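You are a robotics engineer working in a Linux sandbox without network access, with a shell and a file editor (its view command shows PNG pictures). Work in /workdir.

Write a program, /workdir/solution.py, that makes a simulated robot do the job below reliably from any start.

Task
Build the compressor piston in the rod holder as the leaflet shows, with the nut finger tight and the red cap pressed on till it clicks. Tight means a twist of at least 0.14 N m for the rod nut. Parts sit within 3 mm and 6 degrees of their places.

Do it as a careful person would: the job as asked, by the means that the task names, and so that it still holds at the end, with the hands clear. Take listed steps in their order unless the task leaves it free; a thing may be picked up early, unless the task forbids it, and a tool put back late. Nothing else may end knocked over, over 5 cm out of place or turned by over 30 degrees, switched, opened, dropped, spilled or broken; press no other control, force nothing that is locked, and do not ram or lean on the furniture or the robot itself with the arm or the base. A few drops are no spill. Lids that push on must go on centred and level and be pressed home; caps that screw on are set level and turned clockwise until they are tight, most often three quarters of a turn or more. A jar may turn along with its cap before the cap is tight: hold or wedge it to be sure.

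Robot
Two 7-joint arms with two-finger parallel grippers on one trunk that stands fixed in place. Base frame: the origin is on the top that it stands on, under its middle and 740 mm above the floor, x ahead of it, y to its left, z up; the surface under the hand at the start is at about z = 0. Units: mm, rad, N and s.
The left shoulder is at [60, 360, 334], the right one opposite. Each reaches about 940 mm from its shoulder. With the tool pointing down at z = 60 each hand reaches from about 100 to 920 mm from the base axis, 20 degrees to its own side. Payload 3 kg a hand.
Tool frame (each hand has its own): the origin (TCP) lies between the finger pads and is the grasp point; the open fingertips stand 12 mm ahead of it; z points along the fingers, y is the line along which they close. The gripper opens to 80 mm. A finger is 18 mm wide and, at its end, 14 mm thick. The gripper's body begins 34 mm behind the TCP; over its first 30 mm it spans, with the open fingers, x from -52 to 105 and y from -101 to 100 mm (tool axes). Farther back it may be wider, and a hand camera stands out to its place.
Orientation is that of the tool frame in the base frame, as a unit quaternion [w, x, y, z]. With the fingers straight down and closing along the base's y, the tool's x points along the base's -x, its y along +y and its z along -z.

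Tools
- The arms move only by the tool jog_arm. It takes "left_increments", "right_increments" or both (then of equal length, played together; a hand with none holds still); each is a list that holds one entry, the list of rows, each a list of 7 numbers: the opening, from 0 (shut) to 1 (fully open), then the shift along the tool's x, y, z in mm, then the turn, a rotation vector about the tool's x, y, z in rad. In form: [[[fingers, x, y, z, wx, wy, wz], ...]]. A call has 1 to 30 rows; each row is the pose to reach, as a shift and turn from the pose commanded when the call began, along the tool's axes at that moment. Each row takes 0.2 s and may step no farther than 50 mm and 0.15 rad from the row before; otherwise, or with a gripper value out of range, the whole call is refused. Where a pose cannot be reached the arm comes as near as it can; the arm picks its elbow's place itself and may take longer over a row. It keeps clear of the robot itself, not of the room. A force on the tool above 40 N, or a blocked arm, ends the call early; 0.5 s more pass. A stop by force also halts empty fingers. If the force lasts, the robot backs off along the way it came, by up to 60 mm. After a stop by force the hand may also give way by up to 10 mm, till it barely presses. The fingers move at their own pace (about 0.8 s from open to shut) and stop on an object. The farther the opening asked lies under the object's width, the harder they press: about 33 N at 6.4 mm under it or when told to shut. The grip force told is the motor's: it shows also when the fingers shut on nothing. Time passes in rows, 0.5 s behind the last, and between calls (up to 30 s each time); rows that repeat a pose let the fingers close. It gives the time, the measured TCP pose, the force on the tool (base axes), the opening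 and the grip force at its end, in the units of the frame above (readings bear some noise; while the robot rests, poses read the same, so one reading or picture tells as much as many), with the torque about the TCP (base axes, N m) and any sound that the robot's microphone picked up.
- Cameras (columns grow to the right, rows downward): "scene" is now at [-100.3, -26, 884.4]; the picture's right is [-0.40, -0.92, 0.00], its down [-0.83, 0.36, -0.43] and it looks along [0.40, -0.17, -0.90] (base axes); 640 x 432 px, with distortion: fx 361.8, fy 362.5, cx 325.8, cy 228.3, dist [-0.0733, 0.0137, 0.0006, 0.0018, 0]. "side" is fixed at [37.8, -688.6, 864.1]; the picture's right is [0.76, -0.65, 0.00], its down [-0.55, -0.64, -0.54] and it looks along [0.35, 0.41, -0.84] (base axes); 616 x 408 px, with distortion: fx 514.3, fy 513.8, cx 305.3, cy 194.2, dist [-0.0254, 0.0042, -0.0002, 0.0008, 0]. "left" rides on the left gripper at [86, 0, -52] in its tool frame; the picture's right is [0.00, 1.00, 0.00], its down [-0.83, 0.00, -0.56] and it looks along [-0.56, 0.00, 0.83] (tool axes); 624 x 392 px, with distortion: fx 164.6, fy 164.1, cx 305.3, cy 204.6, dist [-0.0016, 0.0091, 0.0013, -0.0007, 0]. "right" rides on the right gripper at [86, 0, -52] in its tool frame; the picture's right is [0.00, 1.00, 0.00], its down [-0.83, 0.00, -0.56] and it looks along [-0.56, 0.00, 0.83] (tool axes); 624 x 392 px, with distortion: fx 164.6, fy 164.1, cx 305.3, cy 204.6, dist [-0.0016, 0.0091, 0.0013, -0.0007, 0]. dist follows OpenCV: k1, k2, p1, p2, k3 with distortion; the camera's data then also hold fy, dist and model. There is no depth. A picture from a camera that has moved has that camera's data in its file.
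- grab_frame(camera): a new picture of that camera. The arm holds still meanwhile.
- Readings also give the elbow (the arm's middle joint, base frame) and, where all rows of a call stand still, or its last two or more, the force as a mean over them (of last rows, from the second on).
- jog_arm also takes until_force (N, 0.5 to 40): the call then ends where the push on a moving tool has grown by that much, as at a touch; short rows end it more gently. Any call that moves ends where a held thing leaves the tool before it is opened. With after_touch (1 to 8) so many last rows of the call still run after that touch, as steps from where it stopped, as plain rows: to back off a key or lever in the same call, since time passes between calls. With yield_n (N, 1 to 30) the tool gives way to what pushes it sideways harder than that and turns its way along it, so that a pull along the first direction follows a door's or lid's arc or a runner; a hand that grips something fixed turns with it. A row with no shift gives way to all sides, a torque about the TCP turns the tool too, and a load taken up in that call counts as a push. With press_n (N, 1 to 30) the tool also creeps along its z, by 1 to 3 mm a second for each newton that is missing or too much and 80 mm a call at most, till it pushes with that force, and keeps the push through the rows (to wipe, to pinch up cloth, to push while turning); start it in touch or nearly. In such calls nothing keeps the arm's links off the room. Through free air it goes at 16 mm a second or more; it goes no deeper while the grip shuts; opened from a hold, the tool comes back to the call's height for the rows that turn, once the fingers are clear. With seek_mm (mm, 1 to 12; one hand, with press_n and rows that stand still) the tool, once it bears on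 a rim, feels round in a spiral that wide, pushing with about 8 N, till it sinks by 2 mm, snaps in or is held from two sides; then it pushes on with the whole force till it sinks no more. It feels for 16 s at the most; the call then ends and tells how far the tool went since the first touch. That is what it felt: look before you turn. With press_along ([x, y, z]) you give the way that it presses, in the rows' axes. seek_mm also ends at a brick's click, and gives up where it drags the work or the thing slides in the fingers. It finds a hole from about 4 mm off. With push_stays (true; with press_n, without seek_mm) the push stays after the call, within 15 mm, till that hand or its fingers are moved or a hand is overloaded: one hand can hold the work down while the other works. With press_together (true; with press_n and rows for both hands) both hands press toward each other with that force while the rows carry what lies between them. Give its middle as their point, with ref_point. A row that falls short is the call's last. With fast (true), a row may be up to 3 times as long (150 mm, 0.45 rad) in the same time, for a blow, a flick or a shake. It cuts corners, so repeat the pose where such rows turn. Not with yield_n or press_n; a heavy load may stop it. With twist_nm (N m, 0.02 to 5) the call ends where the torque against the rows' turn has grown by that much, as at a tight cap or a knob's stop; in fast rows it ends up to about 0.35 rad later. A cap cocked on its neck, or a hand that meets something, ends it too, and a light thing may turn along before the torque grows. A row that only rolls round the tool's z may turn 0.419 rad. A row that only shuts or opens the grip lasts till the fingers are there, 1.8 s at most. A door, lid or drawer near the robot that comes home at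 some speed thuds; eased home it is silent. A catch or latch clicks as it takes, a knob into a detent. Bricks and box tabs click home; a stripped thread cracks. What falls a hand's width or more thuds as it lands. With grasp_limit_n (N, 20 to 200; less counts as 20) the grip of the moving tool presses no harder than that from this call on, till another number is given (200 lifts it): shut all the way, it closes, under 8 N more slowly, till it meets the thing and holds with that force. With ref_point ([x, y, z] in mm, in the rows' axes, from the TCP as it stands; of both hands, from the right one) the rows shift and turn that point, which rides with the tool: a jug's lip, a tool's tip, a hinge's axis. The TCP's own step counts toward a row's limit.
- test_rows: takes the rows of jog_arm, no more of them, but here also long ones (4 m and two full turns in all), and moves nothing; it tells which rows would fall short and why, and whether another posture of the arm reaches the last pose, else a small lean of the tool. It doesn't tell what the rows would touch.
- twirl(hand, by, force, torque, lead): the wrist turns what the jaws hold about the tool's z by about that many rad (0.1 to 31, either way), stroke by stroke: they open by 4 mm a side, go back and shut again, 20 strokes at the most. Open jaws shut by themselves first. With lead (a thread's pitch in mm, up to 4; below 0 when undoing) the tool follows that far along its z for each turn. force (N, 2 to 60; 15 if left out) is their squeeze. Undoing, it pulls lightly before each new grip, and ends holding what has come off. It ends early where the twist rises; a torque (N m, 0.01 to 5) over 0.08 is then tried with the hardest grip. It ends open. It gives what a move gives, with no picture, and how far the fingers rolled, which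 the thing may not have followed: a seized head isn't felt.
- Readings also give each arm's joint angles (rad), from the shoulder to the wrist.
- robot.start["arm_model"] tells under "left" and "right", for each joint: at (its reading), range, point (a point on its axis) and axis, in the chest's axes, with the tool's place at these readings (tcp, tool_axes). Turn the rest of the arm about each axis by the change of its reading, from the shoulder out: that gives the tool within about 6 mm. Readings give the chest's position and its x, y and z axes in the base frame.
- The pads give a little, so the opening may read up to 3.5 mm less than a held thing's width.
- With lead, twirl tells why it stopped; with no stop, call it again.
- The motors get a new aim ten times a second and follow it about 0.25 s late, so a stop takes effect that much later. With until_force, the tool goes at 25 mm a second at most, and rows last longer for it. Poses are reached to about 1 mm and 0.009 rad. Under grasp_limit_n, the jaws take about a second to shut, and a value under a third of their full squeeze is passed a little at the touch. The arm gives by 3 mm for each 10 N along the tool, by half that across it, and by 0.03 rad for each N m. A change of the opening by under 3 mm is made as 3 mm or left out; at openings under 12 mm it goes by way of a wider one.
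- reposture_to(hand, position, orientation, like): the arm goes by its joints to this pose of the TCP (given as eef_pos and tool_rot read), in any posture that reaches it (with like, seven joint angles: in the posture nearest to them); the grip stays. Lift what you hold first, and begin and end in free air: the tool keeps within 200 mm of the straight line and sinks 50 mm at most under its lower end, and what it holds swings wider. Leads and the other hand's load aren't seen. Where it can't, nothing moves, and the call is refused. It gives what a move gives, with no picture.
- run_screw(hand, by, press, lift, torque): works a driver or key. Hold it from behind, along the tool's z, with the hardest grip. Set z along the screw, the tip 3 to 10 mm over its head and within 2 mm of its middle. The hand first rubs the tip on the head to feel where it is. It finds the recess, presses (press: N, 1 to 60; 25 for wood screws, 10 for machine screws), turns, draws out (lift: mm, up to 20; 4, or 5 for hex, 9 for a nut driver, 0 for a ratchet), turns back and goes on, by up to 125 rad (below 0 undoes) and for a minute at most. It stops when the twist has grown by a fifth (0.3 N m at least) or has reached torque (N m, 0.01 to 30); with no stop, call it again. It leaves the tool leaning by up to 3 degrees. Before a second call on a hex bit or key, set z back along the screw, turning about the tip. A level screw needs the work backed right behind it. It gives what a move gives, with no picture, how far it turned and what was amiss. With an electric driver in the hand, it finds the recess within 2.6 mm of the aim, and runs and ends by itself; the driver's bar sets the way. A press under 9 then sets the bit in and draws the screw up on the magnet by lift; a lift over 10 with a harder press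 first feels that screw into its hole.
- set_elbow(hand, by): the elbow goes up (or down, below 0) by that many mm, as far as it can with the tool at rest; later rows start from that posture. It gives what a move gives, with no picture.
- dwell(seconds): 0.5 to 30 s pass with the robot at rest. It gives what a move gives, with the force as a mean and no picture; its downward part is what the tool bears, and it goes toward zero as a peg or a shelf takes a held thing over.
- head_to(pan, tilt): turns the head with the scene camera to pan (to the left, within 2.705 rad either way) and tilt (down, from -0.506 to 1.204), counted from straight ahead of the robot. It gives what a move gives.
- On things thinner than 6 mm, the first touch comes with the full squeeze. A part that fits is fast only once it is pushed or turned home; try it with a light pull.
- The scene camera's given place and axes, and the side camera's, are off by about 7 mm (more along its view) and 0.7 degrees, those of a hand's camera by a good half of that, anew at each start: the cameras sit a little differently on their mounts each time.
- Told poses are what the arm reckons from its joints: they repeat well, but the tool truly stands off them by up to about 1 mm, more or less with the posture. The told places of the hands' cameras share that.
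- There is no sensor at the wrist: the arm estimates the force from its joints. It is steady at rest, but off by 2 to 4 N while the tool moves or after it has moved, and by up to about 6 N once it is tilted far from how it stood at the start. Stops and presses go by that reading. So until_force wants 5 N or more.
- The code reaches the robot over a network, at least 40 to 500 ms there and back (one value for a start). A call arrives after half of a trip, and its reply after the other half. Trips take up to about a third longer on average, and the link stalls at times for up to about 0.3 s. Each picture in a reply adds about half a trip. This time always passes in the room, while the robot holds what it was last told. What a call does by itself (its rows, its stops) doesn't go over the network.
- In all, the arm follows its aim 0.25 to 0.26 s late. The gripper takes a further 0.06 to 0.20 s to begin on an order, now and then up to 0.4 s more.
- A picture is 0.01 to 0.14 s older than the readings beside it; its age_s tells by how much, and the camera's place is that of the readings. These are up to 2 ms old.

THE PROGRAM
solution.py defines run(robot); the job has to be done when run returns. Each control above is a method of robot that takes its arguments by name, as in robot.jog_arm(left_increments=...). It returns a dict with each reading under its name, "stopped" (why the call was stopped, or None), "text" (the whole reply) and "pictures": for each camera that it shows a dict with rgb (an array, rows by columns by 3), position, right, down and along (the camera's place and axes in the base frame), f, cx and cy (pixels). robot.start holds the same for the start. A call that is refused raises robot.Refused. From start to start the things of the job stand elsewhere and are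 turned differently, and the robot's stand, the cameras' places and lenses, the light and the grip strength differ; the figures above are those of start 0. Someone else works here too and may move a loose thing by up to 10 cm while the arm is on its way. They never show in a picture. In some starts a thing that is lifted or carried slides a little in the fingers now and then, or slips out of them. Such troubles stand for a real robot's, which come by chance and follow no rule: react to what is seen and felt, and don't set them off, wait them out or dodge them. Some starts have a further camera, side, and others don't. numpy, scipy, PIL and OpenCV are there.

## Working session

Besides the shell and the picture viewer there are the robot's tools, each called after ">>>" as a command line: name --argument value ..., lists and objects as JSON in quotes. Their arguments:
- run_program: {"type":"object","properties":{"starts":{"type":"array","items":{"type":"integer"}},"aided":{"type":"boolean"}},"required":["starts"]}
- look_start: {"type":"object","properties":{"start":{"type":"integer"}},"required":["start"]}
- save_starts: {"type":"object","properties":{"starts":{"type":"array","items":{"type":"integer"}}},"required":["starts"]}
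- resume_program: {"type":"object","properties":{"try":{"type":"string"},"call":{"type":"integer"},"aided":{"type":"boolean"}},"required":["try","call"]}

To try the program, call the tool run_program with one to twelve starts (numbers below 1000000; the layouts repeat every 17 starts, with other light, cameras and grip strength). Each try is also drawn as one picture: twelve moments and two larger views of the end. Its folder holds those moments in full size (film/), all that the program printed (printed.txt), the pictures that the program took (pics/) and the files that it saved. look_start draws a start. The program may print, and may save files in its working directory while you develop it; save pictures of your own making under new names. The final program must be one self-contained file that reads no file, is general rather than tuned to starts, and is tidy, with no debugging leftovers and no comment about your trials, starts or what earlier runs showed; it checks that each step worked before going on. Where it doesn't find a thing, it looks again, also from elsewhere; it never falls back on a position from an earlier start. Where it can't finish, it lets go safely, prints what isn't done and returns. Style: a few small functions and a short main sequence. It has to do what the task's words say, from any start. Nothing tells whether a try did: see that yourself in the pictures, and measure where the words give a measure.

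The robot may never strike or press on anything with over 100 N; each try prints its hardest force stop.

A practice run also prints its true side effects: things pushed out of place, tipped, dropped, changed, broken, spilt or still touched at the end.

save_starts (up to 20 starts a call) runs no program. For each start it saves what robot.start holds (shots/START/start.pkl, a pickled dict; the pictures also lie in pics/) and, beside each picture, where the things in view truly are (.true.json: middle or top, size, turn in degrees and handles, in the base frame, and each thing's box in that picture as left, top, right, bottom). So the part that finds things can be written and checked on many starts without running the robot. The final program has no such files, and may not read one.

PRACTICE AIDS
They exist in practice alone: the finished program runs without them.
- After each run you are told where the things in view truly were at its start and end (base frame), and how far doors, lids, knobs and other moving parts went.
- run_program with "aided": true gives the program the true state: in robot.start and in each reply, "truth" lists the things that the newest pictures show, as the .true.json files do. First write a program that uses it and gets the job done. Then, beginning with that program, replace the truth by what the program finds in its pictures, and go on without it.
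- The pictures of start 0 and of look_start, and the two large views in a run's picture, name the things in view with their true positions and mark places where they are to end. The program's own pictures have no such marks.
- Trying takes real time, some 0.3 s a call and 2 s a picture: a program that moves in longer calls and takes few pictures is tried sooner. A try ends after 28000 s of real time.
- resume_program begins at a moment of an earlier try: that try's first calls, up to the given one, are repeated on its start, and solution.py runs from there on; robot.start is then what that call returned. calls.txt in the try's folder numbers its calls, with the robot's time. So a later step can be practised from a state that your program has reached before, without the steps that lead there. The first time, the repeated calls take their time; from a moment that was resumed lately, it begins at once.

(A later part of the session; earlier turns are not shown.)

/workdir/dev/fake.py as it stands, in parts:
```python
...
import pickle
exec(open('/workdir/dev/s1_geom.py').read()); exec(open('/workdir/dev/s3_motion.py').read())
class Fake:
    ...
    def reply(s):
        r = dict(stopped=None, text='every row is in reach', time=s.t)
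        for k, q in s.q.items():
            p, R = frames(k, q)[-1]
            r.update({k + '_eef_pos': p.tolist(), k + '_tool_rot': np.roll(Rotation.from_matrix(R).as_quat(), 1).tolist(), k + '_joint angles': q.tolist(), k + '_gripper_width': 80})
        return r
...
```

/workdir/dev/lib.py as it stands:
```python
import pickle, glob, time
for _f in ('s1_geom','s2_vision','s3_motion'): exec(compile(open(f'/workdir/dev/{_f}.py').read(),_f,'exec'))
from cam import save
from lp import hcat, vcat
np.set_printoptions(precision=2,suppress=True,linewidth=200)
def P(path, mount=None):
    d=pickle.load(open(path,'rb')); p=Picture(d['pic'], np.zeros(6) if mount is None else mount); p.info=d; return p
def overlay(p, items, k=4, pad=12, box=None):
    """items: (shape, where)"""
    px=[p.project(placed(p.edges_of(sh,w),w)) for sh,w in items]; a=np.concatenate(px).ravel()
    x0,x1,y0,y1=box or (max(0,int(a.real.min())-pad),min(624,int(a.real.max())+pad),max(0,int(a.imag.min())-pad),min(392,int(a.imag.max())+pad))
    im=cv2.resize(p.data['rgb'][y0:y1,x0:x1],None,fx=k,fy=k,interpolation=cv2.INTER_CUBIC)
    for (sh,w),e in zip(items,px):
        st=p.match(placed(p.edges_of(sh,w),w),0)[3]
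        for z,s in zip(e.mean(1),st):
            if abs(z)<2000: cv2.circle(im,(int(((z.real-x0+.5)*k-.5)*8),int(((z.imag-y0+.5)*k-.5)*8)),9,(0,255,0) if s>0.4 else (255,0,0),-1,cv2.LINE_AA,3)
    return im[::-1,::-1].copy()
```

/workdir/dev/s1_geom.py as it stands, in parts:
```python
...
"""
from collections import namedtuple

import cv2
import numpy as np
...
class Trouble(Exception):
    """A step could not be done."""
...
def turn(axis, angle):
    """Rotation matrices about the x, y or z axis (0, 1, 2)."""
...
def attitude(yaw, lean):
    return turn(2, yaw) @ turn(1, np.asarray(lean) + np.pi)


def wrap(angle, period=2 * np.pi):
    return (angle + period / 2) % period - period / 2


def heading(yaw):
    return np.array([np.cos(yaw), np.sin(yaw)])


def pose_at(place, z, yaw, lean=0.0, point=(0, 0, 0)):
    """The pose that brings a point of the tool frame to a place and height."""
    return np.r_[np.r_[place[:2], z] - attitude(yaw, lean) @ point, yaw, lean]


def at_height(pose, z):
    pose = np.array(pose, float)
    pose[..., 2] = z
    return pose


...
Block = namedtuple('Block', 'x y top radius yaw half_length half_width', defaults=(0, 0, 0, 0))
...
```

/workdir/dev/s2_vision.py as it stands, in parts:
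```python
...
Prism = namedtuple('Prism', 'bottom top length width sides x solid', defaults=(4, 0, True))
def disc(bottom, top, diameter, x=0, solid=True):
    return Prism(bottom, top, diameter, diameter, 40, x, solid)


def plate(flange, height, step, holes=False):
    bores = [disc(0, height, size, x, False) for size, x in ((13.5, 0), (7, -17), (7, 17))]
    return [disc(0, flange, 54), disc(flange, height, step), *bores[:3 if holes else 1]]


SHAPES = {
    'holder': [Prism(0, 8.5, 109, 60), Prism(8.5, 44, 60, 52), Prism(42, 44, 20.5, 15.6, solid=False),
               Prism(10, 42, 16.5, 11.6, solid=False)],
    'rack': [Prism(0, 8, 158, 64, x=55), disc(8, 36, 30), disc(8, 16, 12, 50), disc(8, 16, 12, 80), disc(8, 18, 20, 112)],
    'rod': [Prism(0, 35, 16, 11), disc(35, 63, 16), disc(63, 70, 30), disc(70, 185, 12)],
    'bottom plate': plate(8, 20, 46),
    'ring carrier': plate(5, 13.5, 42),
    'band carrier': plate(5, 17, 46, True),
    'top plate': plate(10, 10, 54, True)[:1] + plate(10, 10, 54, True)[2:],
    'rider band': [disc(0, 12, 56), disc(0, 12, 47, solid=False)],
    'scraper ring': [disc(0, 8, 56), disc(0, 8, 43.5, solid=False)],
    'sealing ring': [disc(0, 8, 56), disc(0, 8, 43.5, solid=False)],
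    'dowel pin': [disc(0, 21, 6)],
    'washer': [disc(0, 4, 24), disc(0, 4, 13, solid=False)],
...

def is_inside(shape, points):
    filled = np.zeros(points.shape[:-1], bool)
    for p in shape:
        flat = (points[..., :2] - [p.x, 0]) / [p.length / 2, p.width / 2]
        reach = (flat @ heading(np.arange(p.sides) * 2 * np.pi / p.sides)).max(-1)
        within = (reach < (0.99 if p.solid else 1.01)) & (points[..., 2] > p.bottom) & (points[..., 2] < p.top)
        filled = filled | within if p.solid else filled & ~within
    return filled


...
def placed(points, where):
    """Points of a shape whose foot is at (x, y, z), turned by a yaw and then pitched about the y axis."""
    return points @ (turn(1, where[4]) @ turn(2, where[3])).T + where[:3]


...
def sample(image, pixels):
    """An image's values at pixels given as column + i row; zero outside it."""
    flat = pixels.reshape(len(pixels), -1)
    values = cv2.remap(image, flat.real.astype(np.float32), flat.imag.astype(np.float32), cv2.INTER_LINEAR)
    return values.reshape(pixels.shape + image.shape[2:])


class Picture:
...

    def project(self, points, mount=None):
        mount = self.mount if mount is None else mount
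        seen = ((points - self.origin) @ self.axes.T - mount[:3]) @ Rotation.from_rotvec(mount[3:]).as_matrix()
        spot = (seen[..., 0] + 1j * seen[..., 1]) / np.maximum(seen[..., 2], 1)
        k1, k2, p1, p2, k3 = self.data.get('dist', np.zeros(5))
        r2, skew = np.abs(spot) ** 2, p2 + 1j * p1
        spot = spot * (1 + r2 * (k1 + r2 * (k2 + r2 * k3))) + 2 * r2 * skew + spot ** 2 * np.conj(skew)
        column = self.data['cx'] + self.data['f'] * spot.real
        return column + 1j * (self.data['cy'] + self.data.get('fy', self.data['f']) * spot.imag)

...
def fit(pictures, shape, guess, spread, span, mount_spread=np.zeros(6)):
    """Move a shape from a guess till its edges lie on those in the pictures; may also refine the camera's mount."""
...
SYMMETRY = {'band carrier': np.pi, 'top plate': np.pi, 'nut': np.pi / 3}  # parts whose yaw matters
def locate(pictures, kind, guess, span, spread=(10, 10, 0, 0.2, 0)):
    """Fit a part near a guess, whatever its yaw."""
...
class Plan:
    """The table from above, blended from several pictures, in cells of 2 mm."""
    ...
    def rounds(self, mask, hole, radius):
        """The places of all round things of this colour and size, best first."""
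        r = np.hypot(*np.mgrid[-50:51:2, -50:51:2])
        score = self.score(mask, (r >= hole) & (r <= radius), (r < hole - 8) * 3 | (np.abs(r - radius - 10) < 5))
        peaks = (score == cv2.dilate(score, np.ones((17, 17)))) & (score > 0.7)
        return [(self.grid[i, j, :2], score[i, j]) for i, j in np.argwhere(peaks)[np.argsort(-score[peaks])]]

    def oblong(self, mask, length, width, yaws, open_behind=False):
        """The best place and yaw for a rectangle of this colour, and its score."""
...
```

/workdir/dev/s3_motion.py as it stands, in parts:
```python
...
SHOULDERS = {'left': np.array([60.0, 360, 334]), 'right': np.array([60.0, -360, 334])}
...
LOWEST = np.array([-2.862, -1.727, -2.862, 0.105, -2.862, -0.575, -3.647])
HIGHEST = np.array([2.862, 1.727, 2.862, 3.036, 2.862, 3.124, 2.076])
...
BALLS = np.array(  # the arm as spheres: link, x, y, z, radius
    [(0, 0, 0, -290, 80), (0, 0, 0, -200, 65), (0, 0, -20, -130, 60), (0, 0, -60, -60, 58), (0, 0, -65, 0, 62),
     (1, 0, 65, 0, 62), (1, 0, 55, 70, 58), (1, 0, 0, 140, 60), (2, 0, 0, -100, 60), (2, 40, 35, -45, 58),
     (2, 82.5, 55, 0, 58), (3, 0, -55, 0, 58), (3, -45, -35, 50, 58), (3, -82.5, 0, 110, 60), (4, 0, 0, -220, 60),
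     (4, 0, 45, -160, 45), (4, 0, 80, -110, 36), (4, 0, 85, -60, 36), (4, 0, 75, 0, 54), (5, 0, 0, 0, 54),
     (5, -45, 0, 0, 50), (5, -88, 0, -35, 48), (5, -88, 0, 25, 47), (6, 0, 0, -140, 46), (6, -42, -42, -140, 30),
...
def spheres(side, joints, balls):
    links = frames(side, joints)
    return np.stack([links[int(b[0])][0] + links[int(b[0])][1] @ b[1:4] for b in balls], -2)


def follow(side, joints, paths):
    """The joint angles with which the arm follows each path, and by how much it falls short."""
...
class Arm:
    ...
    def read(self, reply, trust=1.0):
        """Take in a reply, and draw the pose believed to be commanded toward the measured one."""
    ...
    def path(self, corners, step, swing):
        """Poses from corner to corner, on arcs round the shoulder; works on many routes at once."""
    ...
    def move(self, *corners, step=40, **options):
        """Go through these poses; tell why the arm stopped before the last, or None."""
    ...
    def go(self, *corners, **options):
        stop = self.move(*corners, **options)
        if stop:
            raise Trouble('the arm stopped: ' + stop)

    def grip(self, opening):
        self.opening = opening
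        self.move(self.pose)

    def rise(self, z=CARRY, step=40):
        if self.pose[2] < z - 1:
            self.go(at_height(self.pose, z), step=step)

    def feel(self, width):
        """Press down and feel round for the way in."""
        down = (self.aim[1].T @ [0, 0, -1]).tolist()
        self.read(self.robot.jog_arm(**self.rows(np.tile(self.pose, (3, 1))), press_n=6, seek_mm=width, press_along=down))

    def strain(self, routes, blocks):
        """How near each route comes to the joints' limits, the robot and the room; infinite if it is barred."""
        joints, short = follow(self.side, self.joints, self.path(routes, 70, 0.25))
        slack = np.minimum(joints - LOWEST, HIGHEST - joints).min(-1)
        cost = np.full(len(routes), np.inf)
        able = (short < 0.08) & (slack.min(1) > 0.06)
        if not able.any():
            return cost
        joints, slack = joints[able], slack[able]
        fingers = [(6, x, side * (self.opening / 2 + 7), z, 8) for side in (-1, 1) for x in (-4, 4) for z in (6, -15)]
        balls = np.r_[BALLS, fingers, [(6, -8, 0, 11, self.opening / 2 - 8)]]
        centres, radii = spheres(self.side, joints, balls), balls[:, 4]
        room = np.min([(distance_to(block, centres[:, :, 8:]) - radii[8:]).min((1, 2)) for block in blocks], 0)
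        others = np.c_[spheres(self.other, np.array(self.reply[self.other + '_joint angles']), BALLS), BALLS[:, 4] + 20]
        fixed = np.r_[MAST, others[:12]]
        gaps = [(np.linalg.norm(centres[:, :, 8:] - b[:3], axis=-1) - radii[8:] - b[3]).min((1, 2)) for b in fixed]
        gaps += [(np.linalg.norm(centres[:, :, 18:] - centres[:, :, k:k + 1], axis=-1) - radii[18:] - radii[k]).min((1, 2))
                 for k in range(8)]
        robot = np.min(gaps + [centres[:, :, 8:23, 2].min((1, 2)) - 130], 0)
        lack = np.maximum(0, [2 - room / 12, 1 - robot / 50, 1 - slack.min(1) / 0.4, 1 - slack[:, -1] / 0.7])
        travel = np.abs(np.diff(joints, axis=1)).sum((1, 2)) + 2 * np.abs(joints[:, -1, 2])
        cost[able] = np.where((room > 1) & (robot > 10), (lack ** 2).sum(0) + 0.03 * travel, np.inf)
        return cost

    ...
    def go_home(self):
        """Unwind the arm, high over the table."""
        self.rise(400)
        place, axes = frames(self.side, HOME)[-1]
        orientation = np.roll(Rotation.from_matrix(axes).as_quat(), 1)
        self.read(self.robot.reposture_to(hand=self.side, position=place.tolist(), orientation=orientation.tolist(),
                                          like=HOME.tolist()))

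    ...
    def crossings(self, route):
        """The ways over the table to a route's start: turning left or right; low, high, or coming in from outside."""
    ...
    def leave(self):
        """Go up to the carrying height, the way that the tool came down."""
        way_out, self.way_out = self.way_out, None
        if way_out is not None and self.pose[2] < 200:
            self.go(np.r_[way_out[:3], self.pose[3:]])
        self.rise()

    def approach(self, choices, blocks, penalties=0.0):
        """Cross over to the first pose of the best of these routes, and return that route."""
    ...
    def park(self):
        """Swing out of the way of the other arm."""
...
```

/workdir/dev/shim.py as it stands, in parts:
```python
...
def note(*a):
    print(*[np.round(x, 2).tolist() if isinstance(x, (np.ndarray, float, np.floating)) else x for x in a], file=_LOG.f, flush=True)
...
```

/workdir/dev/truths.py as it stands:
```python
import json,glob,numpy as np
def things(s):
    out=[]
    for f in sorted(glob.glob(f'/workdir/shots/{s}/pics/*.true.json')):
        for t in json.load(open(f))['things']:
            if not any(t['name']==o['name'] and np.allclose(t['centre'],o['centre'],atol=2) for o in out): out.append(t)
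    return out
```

```bash
cd /workdir; cat > /tmp/b.py <<'E'
from fake import *
from truths import things
np.set_printoptions(precision=2,suppress=True,linewidth=200)
G=(-8,0,11)
def ahead(p,d): return p+np.r_[d*heading(p[3]),0,0,0]
for s,xy,z in ((8,(125,466),8),(16,(118,463),8),(7,(187,366),8),(14,(192,-260),3),(0,(213,-360),3)):
    side='right' if s in (0,5,14) else 'left'
    r=Fake(s); arm=Arm(r,side); Arm(r,arm.other).park(); arm.read(r.reply()); arm.go_home(); arm.rise()
    d=np.array(xy)-SHOULDERS[side][:2]; rad=np.arctan2(d[1],d[0]); print('==',s,xy,round(np.linalg.norm(d)))
    for lean in (0.72,0.82,0.92):
        out=[]
        for da in (-60,-30,0,30,60):
            a=rad+np.radians(da)
            c=np.array([ahead(pose_at(xy,45,a,lean,G),80),pose_at(xy,35,a,lean,G),pose_at(xy,z,a,lean,G)])
            R=np.array([[arm.pose,*w] for w in arm.crossings(c)])[2:3]
            j,short=follow(side,arm.joints,arm.path(R,40,0.125)); slack=np.minimum(j-LOWEST,HIGHEST-j)[0]
            C=spheres(side,j,BALLS)[0]; rr=BALLS[:,4]
            g=np.linalg.norm(C[:,18:,None]-C[:,None,:8],axis=-1)-rr[18:,None]-rr[:8]
            k=np.unravel_index(g.argmin(),g.shape)
            low=(C[:,8:,2]-rr[8:]).min(0)
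            out.append(f"{da}: q{slack.min(0).argmin()+1} {slack.min():.2f}/{slack[-1].min():.2f} gap {g.min():.0f}({k[1]+18},{k[2]}) low {low.min():.0f}({low.argmin()+8}) {low[:15].min():.0f}")
        print(lean,' | '.join(out))
E
dev/py /tmp/b.py
```

```text
== 8 (125, 466) 124
0.72 -60: q4 -0.08/-0.04 gap -0(28,0) low 24(26) 111 | -30: q4 -0.03/-0.00 gap 17(27,1) low 24(26) 111 | 0: q4 -0.01/0.03 gap 13(27,1) low 24(26) 111 | 30: q4 -0.03/0.04 gap 17(27,1) low 24(26) 111 | 60: q4 -0.07/0.01 gap -12(18,5) low 24(26) 111
0.82 -60: q4 -0.03/0.01 gap 4(28,0) low 16(26) 99 | -30: q4 0.03/0.07 gap 27(27,1) low 16(26) 99 | 0: q4 0.06/0.10 gap 25(27,1) low 16(26) 99 | 30: q4 0.05/0.10 gap 27(27,1) low 16(26) 99 | 60: q4 -0.00/0.07 gap 4(40,0) low 16(26) 99
0.92 -60: q4 0.04/0.07 gap 8(28,0) low 8(26) 84 | -30: q4 0.10/0.14 gap 38(27,1) low 8(26) 84 | 0: q4 0.14/0.17 gap 37(27,1) low 8(26) 84 | 30: q4 0.12/0.17 gap 38(27,1) low 8(26) 84 | 60: q4 0.07/0.13 gap 8(40,0) low 8(26) 84
== 16 (118, 463) 118
0.72 -60: q4 -0.10/-0.06 gap -4(28,0) low 24(26) 111 | -30: q4 -0.05/-0.02 gap 11(27,1) low 24(26) 111 | 0: q4 -0.03/0.01 gap 7(27,1) low 24(26) 111 | 30: q4 -0.04/0.02 gap 11(27,1) low 24(26) 111 | 60: q4 -0.09/-0.00 gap -17(18,5) low 24(26) 111
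0.82 -60: q4 -0.04/-0.00 gap -0(28,0) low 16(26) 99 | -30: q4 0.02/0.05 gap 21(27,1) low 16(26) 99 | 0: q4 0.04/0.09 gap 19(27,1) low 16(26) 99 | 30: q4 0.03/0.09 gap 21(27,1) low 16(26) 99 | 60: q4 -0.02/0.05 gap -0(40,0) low 16(26) 99
0.92 -60: q4 0.02/0.06 gap 4(28,0) low 8(26) 84 | -30: q4 0.09/0.12 gap 31(27,1) low 8(26) 84 | 0: q4 0.12/0.16 gap 31(27,1) low 8(26) 84 | 30: q4 0.11/0.16 gap 31(27,1) low 8(26) 84 | 60: q4 0.06/0.12 gap 4(40,0) low 8(26) 84
== 7 (187, 366) 127
0.72 -60: q4 -0.07/-0.01 gap 2(28,0) low 24(26) 111 | -30: q4 -0.02/0.01 gap 20(27,1) low 24(26) 111 | 0: q4 -0.00/0.03 gap 15(27,1) low 24(26) 111 | 30: q4 -0.02/0.02 gap 20(27,1) low 24(26) 111 | 60: q4 -0.07/-0.01 gap 2(40,0) low 24(26) 111
0.82 -60: q4 -0.01/0.04 gap 6(28,0) low 16(26) 99 | -30: q4 0.05/0.08 gap 30(27,1) low 16(26) 99 | 0: q4 0.07/0.10 gap 28(27,1) low 16(26) 99 | 30: q4 0.05/0.09 gap 30(27,1) low 16(26) 99 | 60: q4 -0.01/0.05 gap 6(40,0) low 16(26) 99
0.92 -60: q4 0.05/0.10 gap 10(28,0) low 8(26) 84 | -30: q4 0.12/0.15 gap 40(27,1) low 8(26) 84 | 0: q4 0.14/0.17 gap 40(27,1) low 8(26) 84 | 30: q4 0.12/0.16 gap 40(27,1) low 8(26) 84 | 60: q4 0.06/0.11 gap 10(40,0) low 8(26) 84
== 14 (192, -260) 166
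0.72 -60: q4 0.02/0.07 gap 31(28,0) low 19(26) 106 | -30: q4 0.08/0.12 gap 58(27,1) low 19(26) 106 | 0: q4 0.11/0.14 gap 54(27,1) low 19(26) 106 | 30: q4 0.09/0.13 gap 58(27,1) low 19(26) 106 | 60: q4 0.03/0.10 gap 31(40,0) low 19(26) 106
0.82 -60: q4 0.08/0.13 gap 35(28,0) low 11(26) 94 | -30: q4 0.15/0.19 gap 68(27,1) low 11(26) 94 | 0: q4 0.18/0.22 gap 66(27,1) low 11(26) 94 | 30: q4 0.16/0.20 gap 68(27,1) low 11(26) 94 | 60: q4 0.09/0.15 gap 35(40,0) low 11(26) 94
0.92 -60: q4 0.14/0.19 gap 39(28,0) low 3(26) 79 | -30: q4 0.22/0.26 gap 79(27,1) low 3(26) 79 | 0: q4 0.25/0.29 gap 79(27,1) low 3(26) 79 | 30: q4 0.23/0.27 gap 79(27,1) low 3(26) 79 | 60: q4 0.16/0.21 gap 39(40,0) low 3(26) 79
== 0 (213, -360) 153
0.72 -60: q4 -0.01/0.06 gap 21(28,0) low 19(26) 106 | -30: q4 0.05/0.10 gap 46(27,1) low 19(26) 106 | 0: q4 0.07/0.11 gap 42(27,1) low 19(26) 106 | 30: q4 0.05/0.09 gap 46(27,1) low 19(26) 106 | 60: q4 -0.01/0.05 gap 21(40,0) low 19(26) 106
0.82 -60: q4 0.06/0.12 gap 25(28,0) low 11(26) 94 | -30: q4 0.12/0.16 gap 56(27,1) low 11(26) 94 | 0: q4 0.14/0.18 gap 54(27,1) low 11(26) 94 | 30: q4 0.12/0.16 gap 56(27,1) low 11(26) 94 | 60: q4 0.05/0.11 gap 25(40,0) low 11(26) 94
0.92 -60: q4 0.12/0.18 gap 29(28,0) low 3(26) 79 | -30: q4 0.19/0.23 gap 66(27,1) low 3(26) 79 | 0: q4 0.22/0.25 gap 66(27,1) low 3(26) 79 | 30: q4 0.19/0.23 gap 66(27,1) low 3(26) 79 | 60: q4 0.12/0.17 gap 29(40,0) low 3(26) 79
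```

```bash
cd /workdir; python - <<'E'
s=open('/workdir/dev/s3_motion.py').read()
s=s.replace("(slack.min(1) > 0.06)","(slack.min(1) > 0.02)")
s=s.replace("[centres[:, :, 8:23, 2].min((1, 2)) - 130]","[centres[:, :, 8:23, 2].min((1, 2)) - 100]")
open('/workdir/dev/s3_motion.py','w').write(s)
s=open('/workdir/dev/s2_vision.py').read()
s=s.replace("""'rack': [Prism(0, 8, 158, 64, x=55), disc(8, 36, 30), disc(8, 16, 12, 50), disc(8, 16, 12, 80), disc(8, 18, 20, 112)],""",
"""'rack': [Prism(0, 7, 164, 63, x=52), disc(7, 35, 31.5), disc(7, 16, 12, 50), disc(7, 16, 12, 80), disc(7, 18, 20, 112)],""")
s=s.replace("((13.5, 0), (7, -17), (7, 17))","((12.8, 0), (7.2, -17), (7.2, 17))")
s=s.replace("""    def project(self, points, mount=None):""","""    def seen_from(self, pose):
        \"\"\"The same picture in a level frame that stands at the tool and shares its yaw.\"\"\"
        other = copy(self)
        other.origin, other.axes = (self.origin - pose[:3]) @ turn(2, pose[3]), self.axes @ turn(2, pose[3])
        return other

    def project(self, points, mount=None):""")
s=s.replace("""def is_inside(""","""def raised(shape, z):
    return [p._replace(bottom=p.bottom + z, top=p.top + z) for p in shape]


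def is_inside(""")
s+='''
def plate_face(pictures, place):
    """Whether a plate has dowel holes, how light it is, and its place and yaw."""
    angles = np.arange(36) * np.pi / 18
    circle = np.c_[heading(angles).T, np.zeros(36)]
    middles = np.r_[place, 14] + np.c_[np.mgrid[-13:14, -13:14].reshape(2, -1).T, np.zeros(27 * 27)]
    holes, lights = [], []
    for picture in pictures:
        pixels = picture.project(np.r_[place, 14] + 45 * circle)
        if sample(np.ones_like(picture.colours), pixels).min() == 1:
            bore = middles[sample(picture.colours, picture.project(middles[:, None] + 4 * circle))[..., 0].mean(1).argmin()]
            light = sample(picture.colours, picture.project(bore + 17 * circle))[:, 0]
            holes.append(np.median(light) - np.maximum(light[:18], light[18:]))
            lights.append(np.median(light))
    holes = np.max(holes + [np.zeros(18)], 0)
    return holes.max() > 0.16, np.mean(lights or [1]), np.r_[place, 0, angles[holes.argmax()], 0]


'''
open('/workdir/dev/s2_vision.py','w').write(s)
s=open('/workdir/dev/s1_geom.py').read()
s=s.replace("from collections import namedtuple\n","from collections import namedtuple\nfrom copy import copy\n")
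s=s.replace('''def at_height(''','''def back_off(pose, distance):
    """A pose shifted toward the wrist, from which the camera sees past the fingers."""
    return pose + np.r_[distance * heading(pose[3]), 0, 0, 0]


def at_height(''')
open('/workdir/dev/s1_geom.py','w').write(s)
E
cat > /tmp/a.py <<'E'
from lib import *
from truths import things
for d in sorted(glob.glob('/workdir/runs/019_*')+glob.glob('/workdir/runs/020_*')+glob.glob('/workdir/runs/021_*')):
    s=int(d.split('start')[1]); fs=sorted(glob.glob(d+'/p0*.pkl')); 
    ps=[P(f) for f in (fs[:3] if '021' in d else fs[2:5])]
    T=things(s%17); pl=Plan(ps,ps[1].origin[1]); out=[]
    for xy,sc in pl.rounds('plate',9,25):
        t=min(T,key=lambda t:np.hypot(*(t['centre'][:2]-xy))); h,l,w=plate_face(ps,xy)
        out.append((h,l,f"{t['name'][:6] if np.hypot(*(t['centre'][:2]-xy))<20 else '??'}{'H' if h else ''} {l:.2f}"+(f" {np.degrees(wrap(w[3]-np.radians(t['yaw']),np.pi)):.0f}" if h else '')))
    print(s,' | '.join(o[2] for o in sorted(out)))
E
dev/py /tmp/a.py
```

```text
17 bottom 0.32 | ring c 0.72 | ring c 0.73 | ring c 0.78 | top plH 0.15 1 | band cH 0.71 -1
18 bottom 0.35 | ring c 1.01 | ring c 1.01 | ring c 1.01 | top plH 0.46 -5 | band cH 0.84 -1
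19 bottom 0.30 | ring c 0.57 | ring c 0.72 | ring c 0.76 | top plH 0.26 1 | band cH 0.82 2
20 bottom 0.21 | ring c 0.62 | ring c 0.69 | ring c 0.88 | top plH 0.15 0 | band cH 0.68 -4
21 bottom 0.25 | ring c 0.50 | ring c 0.69 | ring c 0.70 | top plH 0.27 1 | band cH 0.65 -2
22 bottom 0.25 | ring c 0.79 | ring c 0.85 | ring c 0.89 | top plH 0.10 4 | band cH 0.87 0
23 bottom 0.35 | ring c 0.69 | ring c 0.70 | ring c 0.74 | ring c 0.74 | top plH 0.31 -3 | band cH 0.79 -4
24 bottom 0.31 | ring c 0.42 | ring c 0.68 | ring c 0.71 | top plH 0.31 3 | band cH 0.77 -3
25 bottom 0.26 | ring c 0.36 | ring c 0.82 | ring c 0.82 | top plH 0.19 -1 | band cH 0.85 4
26 bottom 0.30 | ring c 0.39 | ring c 0.69 | ring c 0.71 | top plH 0.33 3 | band cH 0.75 4
27 bottom 0.34 | ring c 0.88 | ring c 0.89 | ring c 0.91 | top plH 0.44 -2 | band cH 0.62 -1
28 bottom 0.36 | ring c 0.66 | ring c 0.81 | ring c 0.94 | top plH 0.40 -4 | band cH 0.68 3
29 bottom 0.39 | ring c 0.52 | ring c 0.76 | ring c 0.78 | top plH 0.42 3 | band cH 0.80 -1
30 bottom 0.33 | ring c 0.64 | ring c 0.65 | ring c 0.85 | top plH 0.13 3 | band cH 0.83 -4
31 bottom 0.20 | ring c 0.37 | ring c 0.70 | ring c 0.77 | top plH 0.21 -1 | band cH 0.82 0
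32 bottom 0.23 | ring c 0.65 | ring c 0.82 | ring c 0.83 | top plH 0.32 -2 | band cH 0.57 2
33 bottom 0.26 | ?? 0.55 | ring c 0.67 | ring c 0.92 | top plH 0.29 0 | band cH 0.86 -3
34 bottom 0.18 | ring c 0.50 | ring c 0.62 | ring c 0.70 | top plH 0.15 1 | band cH 0.70 -1
35 bottom 0.25 | ring c 0.73 | ring c 0.81 | ring c 0.82 | top plH 0.36 -5 | band cH 0.75 -1
41 bottom 0.35 | ring c 0.47 | ring c 0.74 | ring c 0.74 | top plH 0.37 3 | band cH 0.84 -3
42 bottom 0.19 | ring c 0.45 | ring c 0.64 | ring c 0.80 | top plH 0.19 -1 | band cH 0.93 4
50 bottom 0.24 | ?? 0.28 | ring c 0.66 | ring c 0.77 | top plH 0.26 0 | band cH 0.66 -3
```

```bash
cd /workdir; cat > dev/s4_job.py <<'E'
# ---------------------------------------------------------------- the bench

EYE = (86, 0, -52)  # the camera in the tool frame
YAWS = np.radians(np.arange(-180, 180, 15))
WALL = Block(1000, 0, 450, 0, 0, 300, 2000)
ROUNDS = {'rider band': (23, 28), 'scraper ring': (22, 28), 'sealing ring': (22, 28), 'nut': (5, 10), 'cap': (0, 9)}
IN_RACK = (('rod', 0, 10), ('dowel pin', 50, 10), ('dowel pin', 80, 10), ('washer', 112, 18))  # how far along, how high
Part = namedtuple('Part', 'kind where')


def block_of(kind, where):
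    shape = SHAPES[kind]
    return [Block(*placed(np.array([p.x, 0, p.top]), where), *(
        (0, where[3], p.length / 2, p.width / 2) if p.sides == 4 else (p.length / 2,))) for p in shape if p.solid]


class Bench:
    """What is known of the table: the fixtures, the loose parts and the parts already built in."""

    def __init__(self, arm, middle):
        self.arm, self.middle, self.mount, self.surveys = arm, middle, np.zeros(6), 0
        self.fixed, self.loose, self.built = [WALL, Block(580, 0, 270, 0, 0, 140, 2000)], [], []
        self.holder = self.rack = None

    def blocks(self, stack=True):
        parts = self.loose + self.built * stack
        return self.fixed + [block for part in parts for block in block_of(*part)]

    def look(self):
        side = self.arm.side
        return Picture(self.arm.robot.grab_frame(camera=side)['pictures'][side], self.mount)

    def view(self, place, offset, z, yaw, lean):
        """A picture from a height and an offset beside a place, with about this yaw."""
        poses = [[pose_at(place[:2] + turn(2, a)[:2, :2] @ offset, z, a, lean, EYE)] for a in YAWS]
        self.arm.approach(poses, self.blocks(), 2 * wrap(YAWS - yaw) ** 2)
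        return self.look()

    def overview(self):
        """Pictures of the whole table, from other places each time."""
        x, y = ((340, 0), (300, 70), (380, -70))[self.surveys % 3]
        self.surveys += 1
        return [self.view((x, self.middle + y + side * 210), (0, 0), 430, 0, 0.35) for side in (1, 0, -1)]

    def find_fixtures(self):
        """Find holder, leaflet and rack, and learn from the holder how the camera sits on its mount."""
        for _ in range(3):
            pictures = self.overview()
            plan = Plan(pictures, self.middle)
            scores, (holder, rack, leaflet) = zip(
                plan.oblong('holder', 110, 60, np.arange(-np.pi, 0, 0.08)),
                plan.oblong('cream', 164, 63, np.arange(-np.pi, 0, 0.08)),
                plan.oblong('cream', 420, 30, np.arange(-2.1, -1, 0.03), open_behind=True))
            note('fixtures', np.array(scores), holder, rack, leaflet)
            if min(scores) > 0.4:
                break
        else:
            raise Trouble('holder, rack and leaflet were not all found')
        behind = heading(leaflet[3] + np.pi / 2)
        self.fixed = [WALL] + block_of('holder', holder) + [
            Block(*(leaflet[:2] + behind * (d + 85)), (d + 25) * 1.8, 0, leaflet[3], 215, 105) for d in range(0, 150, 25)]
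        ends = [np.r_[rack[:2] - 52 * heading(yaw), 0, yaw, 0] for yaw in (rack[3], rack[3] + np.pi)]
        self.loose = [Part('rod', end + [0, 0, 10, 0, 0]) for end in ends]
        views = ((-30, 0), 170, 0, 0.72), ((30, 60), 260, -1.5, 0.72), ((-30, -40), 170, 1.5, 0.72), ((-130, 0), 160, 0, 0)
        close = [self.view(holder, *view) for view in views]
        found = fit(pictures + close, SHAPES['holder'], holder, [10, 10, 0, 0.05, 0], 14, np.repeat([4, 0.01], 3))
        note('holder', found.where, found.share, self.mount)
        self.holder = found.where
        full_rack = SHAPES['rack'] + raised(SHAPES['rod'], 10)
        fits = [fit(pictures, full_rack, end, [10, 10, 0, 0.05, 0], 5) for end in ends]
        note('rack', *[x for f in fits for x in f])
        self.rack = max(fits, key=lambda f: f.score).where
        self.fixed += block_of('rack', self.rack)
        self.list_parts(pictures)

    def list_parts(self, pictures):
        plan, built = Plan(pictures, self.middle), [part.kind for part in self.built]
        self.loose = [Part(kind, np.r_[place, 0, 0, 0]) for kind, size in ROUNDS.items()
                      for place, _ in plan.rounds(kind, *size)]
        faces = sorted((plate_face(pictures, place) for place, _ in plan.rounds('plate', 9, 25)), key=lambda f: f[1])
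        plain, holed = [w for holes, _, w in faces if not holes], [w for holes, _, w in faces[::-1] if holes]
        for places, first, rest in ((plain, 'bottom plate', 'ring carrier'), (holed, 'band carrier', 'top plate')):
            self.loose += [Part(rest if k or first in built else first, where) for k, where in enumerate(places)]
        self.loose += [Part(kind, np.r_[placed(np.array([x, 0, z]), self.rack), self.rack[3], 0])
                       for kind, x, z in IN_RACK[sum(kind in built for kind in ('rod', 'washer')) + built.count('dowel pin'):]]
        for p in self.loose: note('  loose', *p)

    def claim(self, kind):
        """Strike a part of this kind off the list, the one that is easiest to reach, and tell where it was seen."""
        for looks in range(4):
            if looks:
                self.list_parts(self.overview())
            found = [k for k, part in enumerate(self.loose) if part.kind == kind]
            if found:
                reach = [np.linalg.norm(self.loose[k].where[:2] - SHOULDERS[self.arm.side][:2]) for k in found]
                return self.loose.pop(found[0 if kind == 'dowel pin' else np.argmax(reach)]).where
        raise Trouble('it is nowhere to be seen')

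    def stack(self, last=2):
        """The shape of the rod with the last parts on it."""
        parts = self.built[:0:-1][:last] + self.built[:1]
        return [p for kind, where in parts if kind != 'dowel pin' for p in raised(SHAPES[kind], where[2])]


# ---------------------------------------------------------------- the job

# How a part is taken: the tool's leans, the point of the tool that comes onto the part's axis, that point's height
# over the part's foot, the fingers' opening before and their opening with the part between them.
Hold = namedtuple('Hold', 'leans point height opening width')
SLANTS, PAD_CORNER = (0.72, 0.82, 0.9), (-8, 0, 11)
HOLDS = {
    'rod': Hold((0,), (0, 0, 0), 156, 44, 11.5),
    'bottom plate': Hold(SLANTS[:1], PAD_CORNER, 13, 66, 45.2),
    'ring carrier': Hold(SLANTS, PAD_CORNER, 8, 66, 41),
    'band carrier': Hold(SLANTS, PAD_CORNER, 10, 66, 45.2),
    'top plate': Hold(SLANTS[:2], PAD_CORNER, 3.5, 70, 53),
    'rider band': Hold(SLANTS[:2], PAD_CORNER, 4, 72, 55),
    'scraper ring': Hold(SLANTS[:2], PAD_CORNER, 3, 72, 55),
    'sealing ring': Hold(SLANTS[:2], PAD_CORNER, 3, 72, 55),
    'dowel pin': Hold((0,), (-3.5, 0, 0), 25.5, 20, 4.8),
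    'washer': Hold((0,), (0, 0, 0), 11, 40, 22.8),
    'nut': Hold((0.4, 0.6, 0.8), (-6, 0, 11), 4.5, 36, 18.5),
    'cap': Hold((0.4, 0.6, 0.8), (-6, 0, 11), 5, 36, 18),
}
# The leaflet's steps: each part and the height of its foot once it is seated.
STEPS = (('rod', 10), ('bottom plate', 80), ('rider band', 88), ('ring carrier', 100), ('scraper ring', 105),
         ('ring carrier', 113.5), ('sealing ring', 118.5), ('ring carrier', 127), ('sealing ring', 132),
         ('band carrier', 140), ('rider band', 145), ('dowel pin', 145), ('dowel pin', 145), ('top plate', 157),
         ('washer', 167), ('nut', 171), ('cap', 186))
# A part in the hand: its foot in the tool frame, its yaw less the tool's, and the lean at which it is level.
Held = namedtuple('Held', 'foot yaw lean')


def spot(bench, kind, where, span, tolerance):
    """Measure a loose part from where the camera is."""
    found = locate([bench.look()], kind, where, span)
    note('  spot', kind, found.where, found.share, np.linalg.norm(found.where[:2] - where[:2]))
    if found.share < 0.3 or np.linalg.norm(found.where[:2] - where[:2]) > tolerance:
        bench.loose = [part for part in bench.loose if part.kind != kind]
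        raise Trouble('it is not where it was')
    return np.r_[found.where[:3], where[3] if kind == 'rod' else found.where[3], 0]


def pick(bench, kind, seat):
    """Take a part up, looking at it again on the way, and tell how it is held."""
    arm, hold, where = bench.arm, HOLDS[kind], bench.claim(kind)

    def way_down(yaw, lean):
        grasp = pose_at(where, where[2] + hold.height, yaw, lean, hold.point)
        return [grasp + [0, 0, 42, 0, 0], grasp]

    arm.opening = hold.opening
    leans = hold.leans if seat >= 100 else hold.leans[:1]
    choices = [way_down(yaw, lean) for lean in leans for yaw in YAWS]
    _, grasp = arm.approach(choices, bench.blocks(), np.repeat(np.arange(len(leans)) * 0.5, len(YAWS)))
    where = spot(bench, kind, where, 10, 14)
    yaw, lean = grasp[3:]
    if kind == 'nut':
        yaw += wrap(where[3] + np.pi / 2 - yaw, np.pi / 3)
    over, grasp = way_down(yaw, lean)
    arm.go(over)
    arm.go(grasp, step=10, until_force=10)
    where = spot(bench, kind, where, 3, 5)
    over, grasp = way_down(yaw, lean)
    arm.go(grasp)
    arm.grip(0)
    note('  width', arm.width)
    if abs(arm.width - hold.width) > 2:
        raise Trouble('the fingers did not close on it')
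    arm.go(over, step=10)
    return Held(np.array(hold.point) + attitude(0, lean).T @ [0, 0, -hold.height], where[3] - yaw, lean)


def measure_held(picture, arm, kind, held):
    """How the part sits in the fingers now."""
    guess = np.r_[attitude(0, arm.pose[4]) @ held.foot, held.yaw, arm.pose[4] - held.lean]
    spread = [2, 0.5, 3, 0.1 * (kind in SYMMETRY), 0.02]
    found = fit([picture.seen_from(np.r_[arm.position, arm.pose[3:]])], SHAPES[kind], guess, spread, 4)
    note('  held', found.where - guess, found.share)
    if found.share < 0.2 or abs(arm.width - HOLDS[kind].width) > 2:
        raise Trouble('it is no longer in the fingers')
    return Held(attitude(0, arm.pose[4]).T @ found.where[:3], found.where[3], arm.pose[4] - found.where[4])


def goal_of(bench, kind, seat, picture=None):
    """Where the part's foot belongs; measured afresh if there is a picture."""
    goal = np.r_[bench.holder[:2], 0, bench.holder[3], 0]
    dowelled = kind in ('dowel pin', 'top plate')
    if dowelled:
        goal[3] = next(where[3] for name, where in bench.built if name == 'band carrier')
    if picture:
        found = fit([picture], bench.stack() or SHAPES['holder'], goal, [2, 2, 0, 0.03 * (kind == 'dowel pin'), 0], 3)
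        note('  goal', found.where, found.share)
        goal = found.where
    if kind == 'dowel pin':
        goal[3] += np.pi * (bench.built[-1].kind == kind)
        goal[:2] -= 17 * heading(goal[3])
    return goal + [0, 0, seat, 0, 0]


def lower(arm, pose):
    """Lower the held part till it bears, feeling round where it catches; tell how high it stays."""
    for _ in range(3):
        stop = arm.move(at_height(arm.pose, pose[2] - 4), step=6, until_force=8)
        note('  lower', arm.position - pose[:3], stop)
        if arm.position[2] - pose[2] < 2.5:
            break
        arm.feel(4)
        note('  felt', arm.position - pose[:3])
        if arm.position[2] - pose[2] < 2.5:
            break
    return arm.position[2] - pose[2]


def place(bench, kind, seat, held):
    """Bring the held part over its seat, aim by a picture of both, and put it down."""
    arm, goal = bench.arm, goal_of(bench, kind, seat)
    clear = 70 if kind == 'rod' else 207

    def way_down(yaw):
        seated = pose_at(goal, goal[2], yaw, held.lean, held.foot)
        return [seated + [0, 0, clear - goal[2], 0, 0], seated]

    if kind == 'dowel pin':
        yaws = goal[3] + np.array([0, -0.25, 0.25])
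    elif kind in ('rod', 'band carrier', 'top plate'):
        yaws = goal[3] - held.yaw + np.array([0, np.pi])
    else:
        yaws = YAWS
    routes = [[back_off(way[0], 70 if held.lean > 0.2 else 35), *way] for way in map(way_down, yaws)]
    yaw = arm.approach(routes, bench.blocks(stack=False), 0.3 * (kind == 'dowel pin') * (np.arange(len(yaws)) > 0))[0, 3]
    picture = bench.look()
    held, goal = measure_held(picture, arm, kind, held), goal_of(bench, kind, seat, picture)
    if kind in ('rod', 'band carrier', 'top plate'):
        yaw += wrap(goal[3] - held.yaw - yaw, np.pi)
    over, seated = way_down(yaw)
    arm.go(over)
    arm.go(over - [0, 0, 8, 0, 0])
    if kind == 'nut':
        seated[2] += 11
    high = lower(arm, seated)
    if kind == 'cap':
        arm.move(seated - [0, 0, 8, 0, 0], step=2, until_force=18)
        note('  pressed', arm.position - seated[:3], arm.reply.get('heard'))
    bench.look()
    arm.grip(HOLDS[kind].opening)
    arm.go(over, step=15)
    if high > 2.5:
        raise Trouble('it did not go down')
    bench.built.append(Part(kind, np.r_[goal[:3], yaw + held.yaw, 0]))


def inspect(bench, kind, seat):
    arm = bench.arm
    pictures = [bench.look()]
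    if arm.pose[4] > 0.2:
        arm.go(back_off(arm.pose, 110))
        pictures.append(bench.look())
    where = bench.built[-1].where
    found = fit(pictures, SHAPES[kind], where, [2, 2, 4, 0.1 * (kind in SYMMETRY), 0], 3)
    note('  inspect', found.where - where, found.share)
    if kind in SYMMETRY:
        where[3] = found.where[3]


def tighten(bench):
    arm, nut = bench.arm, bench.built[-1].where
    yaws = nut[3] + np.pi / 2 + np.arange(6) * np.pi / 3
    over, grasp = arm.approach([[pose_at(nut, 225, yaw), pose_at(nut, 197, yaw)] for yaw in yaws], bench.blocks(stack=False))
    found = fit([bench.look()], SHAPES['nut'], nut + [0, 0, 11, 0, 0], [2, 2, 0, 0.1, 0], 3)
    note('  nut', found.where - nut, found.share)
    arm.go(grasp, step=6, until_force=10)
    for _ in range(4):
        arm.read(arm.robot.twirl(hand=arm.side, by=20, lead=1.75, torque=0.25))
        note('  twirl', arm.position, arm.reply['stopped'])
        if arm.reply['stopped']:
            break
    arm.opening = 36
    arm.rise(225)
    found = fit([bench.look()], SHAPES['nut'], nut, [1, 1, 4, 1, 0], 3)
    note('  nut', found.where - nut, found.share)


def run(robot):
    score, holder = Plan([Picture(robot.start['pictures']['scene'], np.zeros(6))], 0).oblong(
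        'holder', 110, 60, np.radians([-120, -90, -60, 0]))
    arm = Arm(robot, 'right' if holder[1] < 0 else 'left')
    Arm(robot, arm.other).park()
    arm.rise(400)
    bench = Bench(arm, holder[1])
    bench.find_fixtures()
    for kind, seat in STEPS:
        note('STEP', kind, seat)
        for attempt in range(3):
            try:
                held = pick(bench, kind, seat)
                place(bench, kind, seat, held)
                inspect(bench, kind, seat)
                if kind == 'nut':
                    tighten(bench)
                break
            except Trouble as trouble:
                print(kind, seat, trouble)
                note('TROUBLE', trouble)
                if arm.opening == 0 and arm.width > 3 and arm.pose[2] > 60:
                    return
                arm.grip(HOLDS[kind].opening)
        else:
            return
    arm.leave()
    print('done')
E
cat > dev/mk <<'E'
#!/bin/bash
cd /workdir; cat dev/s1_geom.py dev/s2_vision.py dev/s3_motion.py dev/s4_job.py dev/shim.py > solution.py; python -c "import ast;ast.parse(open('solution.py').read())"; python -m pyflakes solution.py 2>/dev/null; wc -l solution.py
E
chmod +x dev/mk; dev/mk
```

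```text
889 solution.py
```

>>> run_program --starts '[51,52]' --aided true

```text
start 51: the program crashed; ended at 25 s after 15 calls; force stops 0; side effects: none; picture: runs/022_start51/film.png
truly, at the start (base frame, mm): piston rod middle [528.0, 51.0, 103.0], turned -88.0 degrees; bottom plate middle [250.0, -138.0, 10.0], turned -68.0 degrees; rider band middle [255.0, -507.0, 6.0], turned -111.0 degrees; ring carrier middle [222.0, -47.0, 7.0], turned -96.0 degrees; scraper ring middle [389.0, -435.0, 4.0], turned -71.0 degrees; ring carrier middle [178.0, 35.0, 7.0], turned -78.0 degrees; sealing ring middle [179.0, -260.0, 4.0], turned -81.0 degrees; ring carrier middle [282.0, 39.0, 7.0], turned -114.0 degrees; sealing ring middle [213.0, -360.0, 4.0], turned -95.0 degrees; band carrier middle [369.0, 21.0, 9.0], turned -79.0 degrees; rider band middle [390.0, -526.0, 6.0], turned -98.0 degrees; dowel pin middle [529.0, 1.0, 21.0], turned -88.0 degrees; dowel pin middle [531.0, -29.0, 21.0], turned -88.0 degrees; top plate middle [336.0, 162.0, 5.0], turned -111.0 degrees; rod washer middle [532.0, -61.0, 20.0], turned -88.0 degrees; rod nut middle [269.0, -215.0, 6.0], turned -104.0 degrees
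truly, at the end (base frame, mm): piston rod middle [528.0, 51.0, 103.0], turned -88.0 degrees; bottom plate middle [250.0, -138.0, 10.0], turned -68.0 degrees; rider band middle [255.0, -507.0, 6.0], turned -111.0 degrees; ring carrier middle [222.0, -47.0, 7.0], turned -96.0 degrees; scraper ring middle [389.0, -435.0, 4.0], turned -71.0 degrees; ring carrier middle [178.0, 35.0, 7.0], turned -78.0 degrees; sealing ring middle [179.0, -260.0, 4.0], turned -81.0 degrees; ring carrier middle [282.0, 39.0, 7.0], turned -114.0 degrees; sealing ring middle [213.0, -360.0, 4.0], turned -95.0 degrees; band carrier middle [369.0, 21.0, 9.0], turned -79.0 degrees; rider band middle [390.0, -526.0, 6.0], turned -98.0 degrees; dowel pin middle [529.0, 1.0, 21.0], turned -88.0 degrees; dowel pin middle [531.0, -29.0, 21.0], turned -88.0 degrees; top plate middle [336.0, 162.0, 5.0], turned -111.0 degrees; rod washer middle [532.0, -61.0, 20.0], turned -88.0 degrees; rod nut middle [269.0, -215.0, 6.0], turned -104.0 degrees
Traceback (most recent call last):
  File "solution.py", line 888, in run
    _run(_LOG)
    ~~~~^^^^^^
  File "solution.py", line 830, in run
    bench.find_fixtures()
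    ~~~~~~~~~~~~~~~~~~~^^
  File "solution.py", line 604, in find_fixtures
    close = [self.view(holder, *view) for view in views]
             ~~~~~~~~~^^^^^^^^^^^^^^^
  File "solution.py", line 575, in view
    self.arm.approach(poses, self.blocks(), 2 * wrap(YAWS - yaw) ** 2)
    ~~~~~~~~~~~~~~~~~^^^^^^^^^^^^^^^^^^^^^^^^^^^^^^^^^^^^^^^^^^^^^^^^^
  File "solution.py", line 529, in approach
    raise Trouble('the hand finds no way there')
<run_path>.Trouble: the hand finds no way there

start 52: the program crashed; ended at 24 s after 15 calls; force stops 0; side effects: none; picture: runs/022_start52/film.png
truly, at the start (base frame, mm): piston rod middle [481.0, 404.0, 103.0], turned -61.0 degrees; bottom plate middle [251.0, 248.0, 10.0], turned -88.0 degrees; rider band middle [142.0, -72.0, 6.0], turned -95.0 degrees; ring carrier middle [291.0, 350.0, 7.0], turned -61.0 degrees; scraper ring middle [406.0, 19.0, 4.0], turned -87.0 degrees; ring carrier middle [303.0, 433.0, 7.0], turned -93.0 degrees; sealing ring middle [203.0, 141.0, 4.0], turned -66.0 degrees; ring carrier middle [212.0, 501.0, 7.0], turned -78.0 degrees; sealing ring middle [231.0, 21.0, 4.0], turned -83.0 degrees; band carrier middle [384.0, 335.0, 9.0], turned -99.0 degrees; rider band middle [350.0, -76.0, 6.0], turned -99.0 degrees; dowel pin middle [505.0, 360.0, 21.0], turned -61.0 degrees; dowel pin middle [519.0, 334.0, 21.0], turned -61.0 degrees; top plate middle [306.0, 511.0, 5.0], turned -95.0 degrees; rod washer middle [534.0, 306.0, 20.0], turned -61.0 degrees; rod nut middle [357.0, 138.0, 6.0], turned -88.0 degrees
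truly, at the end (base frame, mm): piston rod middle [481.0, 404.0, 103.0], turned -61.0 degrees; bottom plate middle [251.0, 248.0, 10.0], turned -88.0 degrees; rider band middle [142.0, -72.0, 6.0], turned -95.0 degrees; ring carrier middle [291.0, 350.0, 7.0], turned -61.0 degrees; scraper ring middle [406.0, 19.0, 4.0], turned -87.0 degrees; ring carrier middle [303.0, 433.0, 7.0], turned -93.0 degrees; sealing ring middle [203.0, 141.0, 4.0], turned -66.0 degrees; ring carrier middle [212.0, 501.0, 7.0], turned -78.0 degrees; sealing ring middle [231.0, 21.0, 4.0], turned -83.0 degrees; band carrier middle [384.0, 335.0, 9.0], turned -99.0 degrees; rider band middle [350.0, -76.0, 6.0], turned -99.0 degrees; top plate middle [306.0, 511.0, 5.0], turned -95.0 degrees; rod washer middle [534.0, 306.0, 20.0], turned -61.0 degrees; rod nut middle [357.0, 138.0, 6.0], turned -88.0 degrees; thread cap middle [412.0, 95.0, 7.0], turned -102.0 degrees; rod cap middle [300.0, -820.0, 12.0], turned -90.0 degrees
Traceback (most recent call last):
  File "solution.py", line 888, in run
    _run(_LOG)
    ~~~~^^^^^^
  File "solution.py", line 830, in run
    bench.find_fixtures()
    ~~~~~~~~~~~~~~~~~~~^^
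  File "solution.py", line 604, in find_fixtures
    close = [self.view(holder, *view) for view in views]
             ~~~~~~~~~^^^^^^^^^^^^^^^
  File "solution.py", line 575, in view
    self.arm.approach(poses, self.blocks(), 2 * wrap(YAWS - yaw) ** 2)
    ~~~~~~~~~~~~~~~~~^^^^^^^^^^^^^^^^^^^^^^^^^^^^^^^^^^^^^^^^^^^^^^^^^
  File "solution.py", line 529, in approach
    raise Trouble('the hand finds no way there')
<run_path>.Trouble: the hand finds no way there
```

```bash
cd /workdir; sed -i 's/balls = np.r_\[BALLS, fingers, .*/balls = np.r_[BALLS, fingers]/' dev/s3_motion.py; dev/mk; grep -E "^(fixtures|holder|rack)" runs/022_start5?/log.txt | cut -c1-250
```

```text
889 solution.py
runs/022_start51/log.txt:fixtures [0.8399999737739563, 0.75, 0.6000000238418579] [360.0, -184.0, 0.0, -1.54, 0.0] [526.0, -6.0, 0.0, -1.54, 0.0] [490.0, -370.0, 0.0, -1.68, 0.0]
runs/022_start52/log.txt:fixtures [0.8500000238418579, 0.7599999904632568, 0.550000011920929] [356.0, 216.0, 0.0, -1.54, 0.0] [502.0, 356.0, 0.0, -1.06, 0.0] [510.0, -8.0, 0.0, -1.68, 0.0]
```

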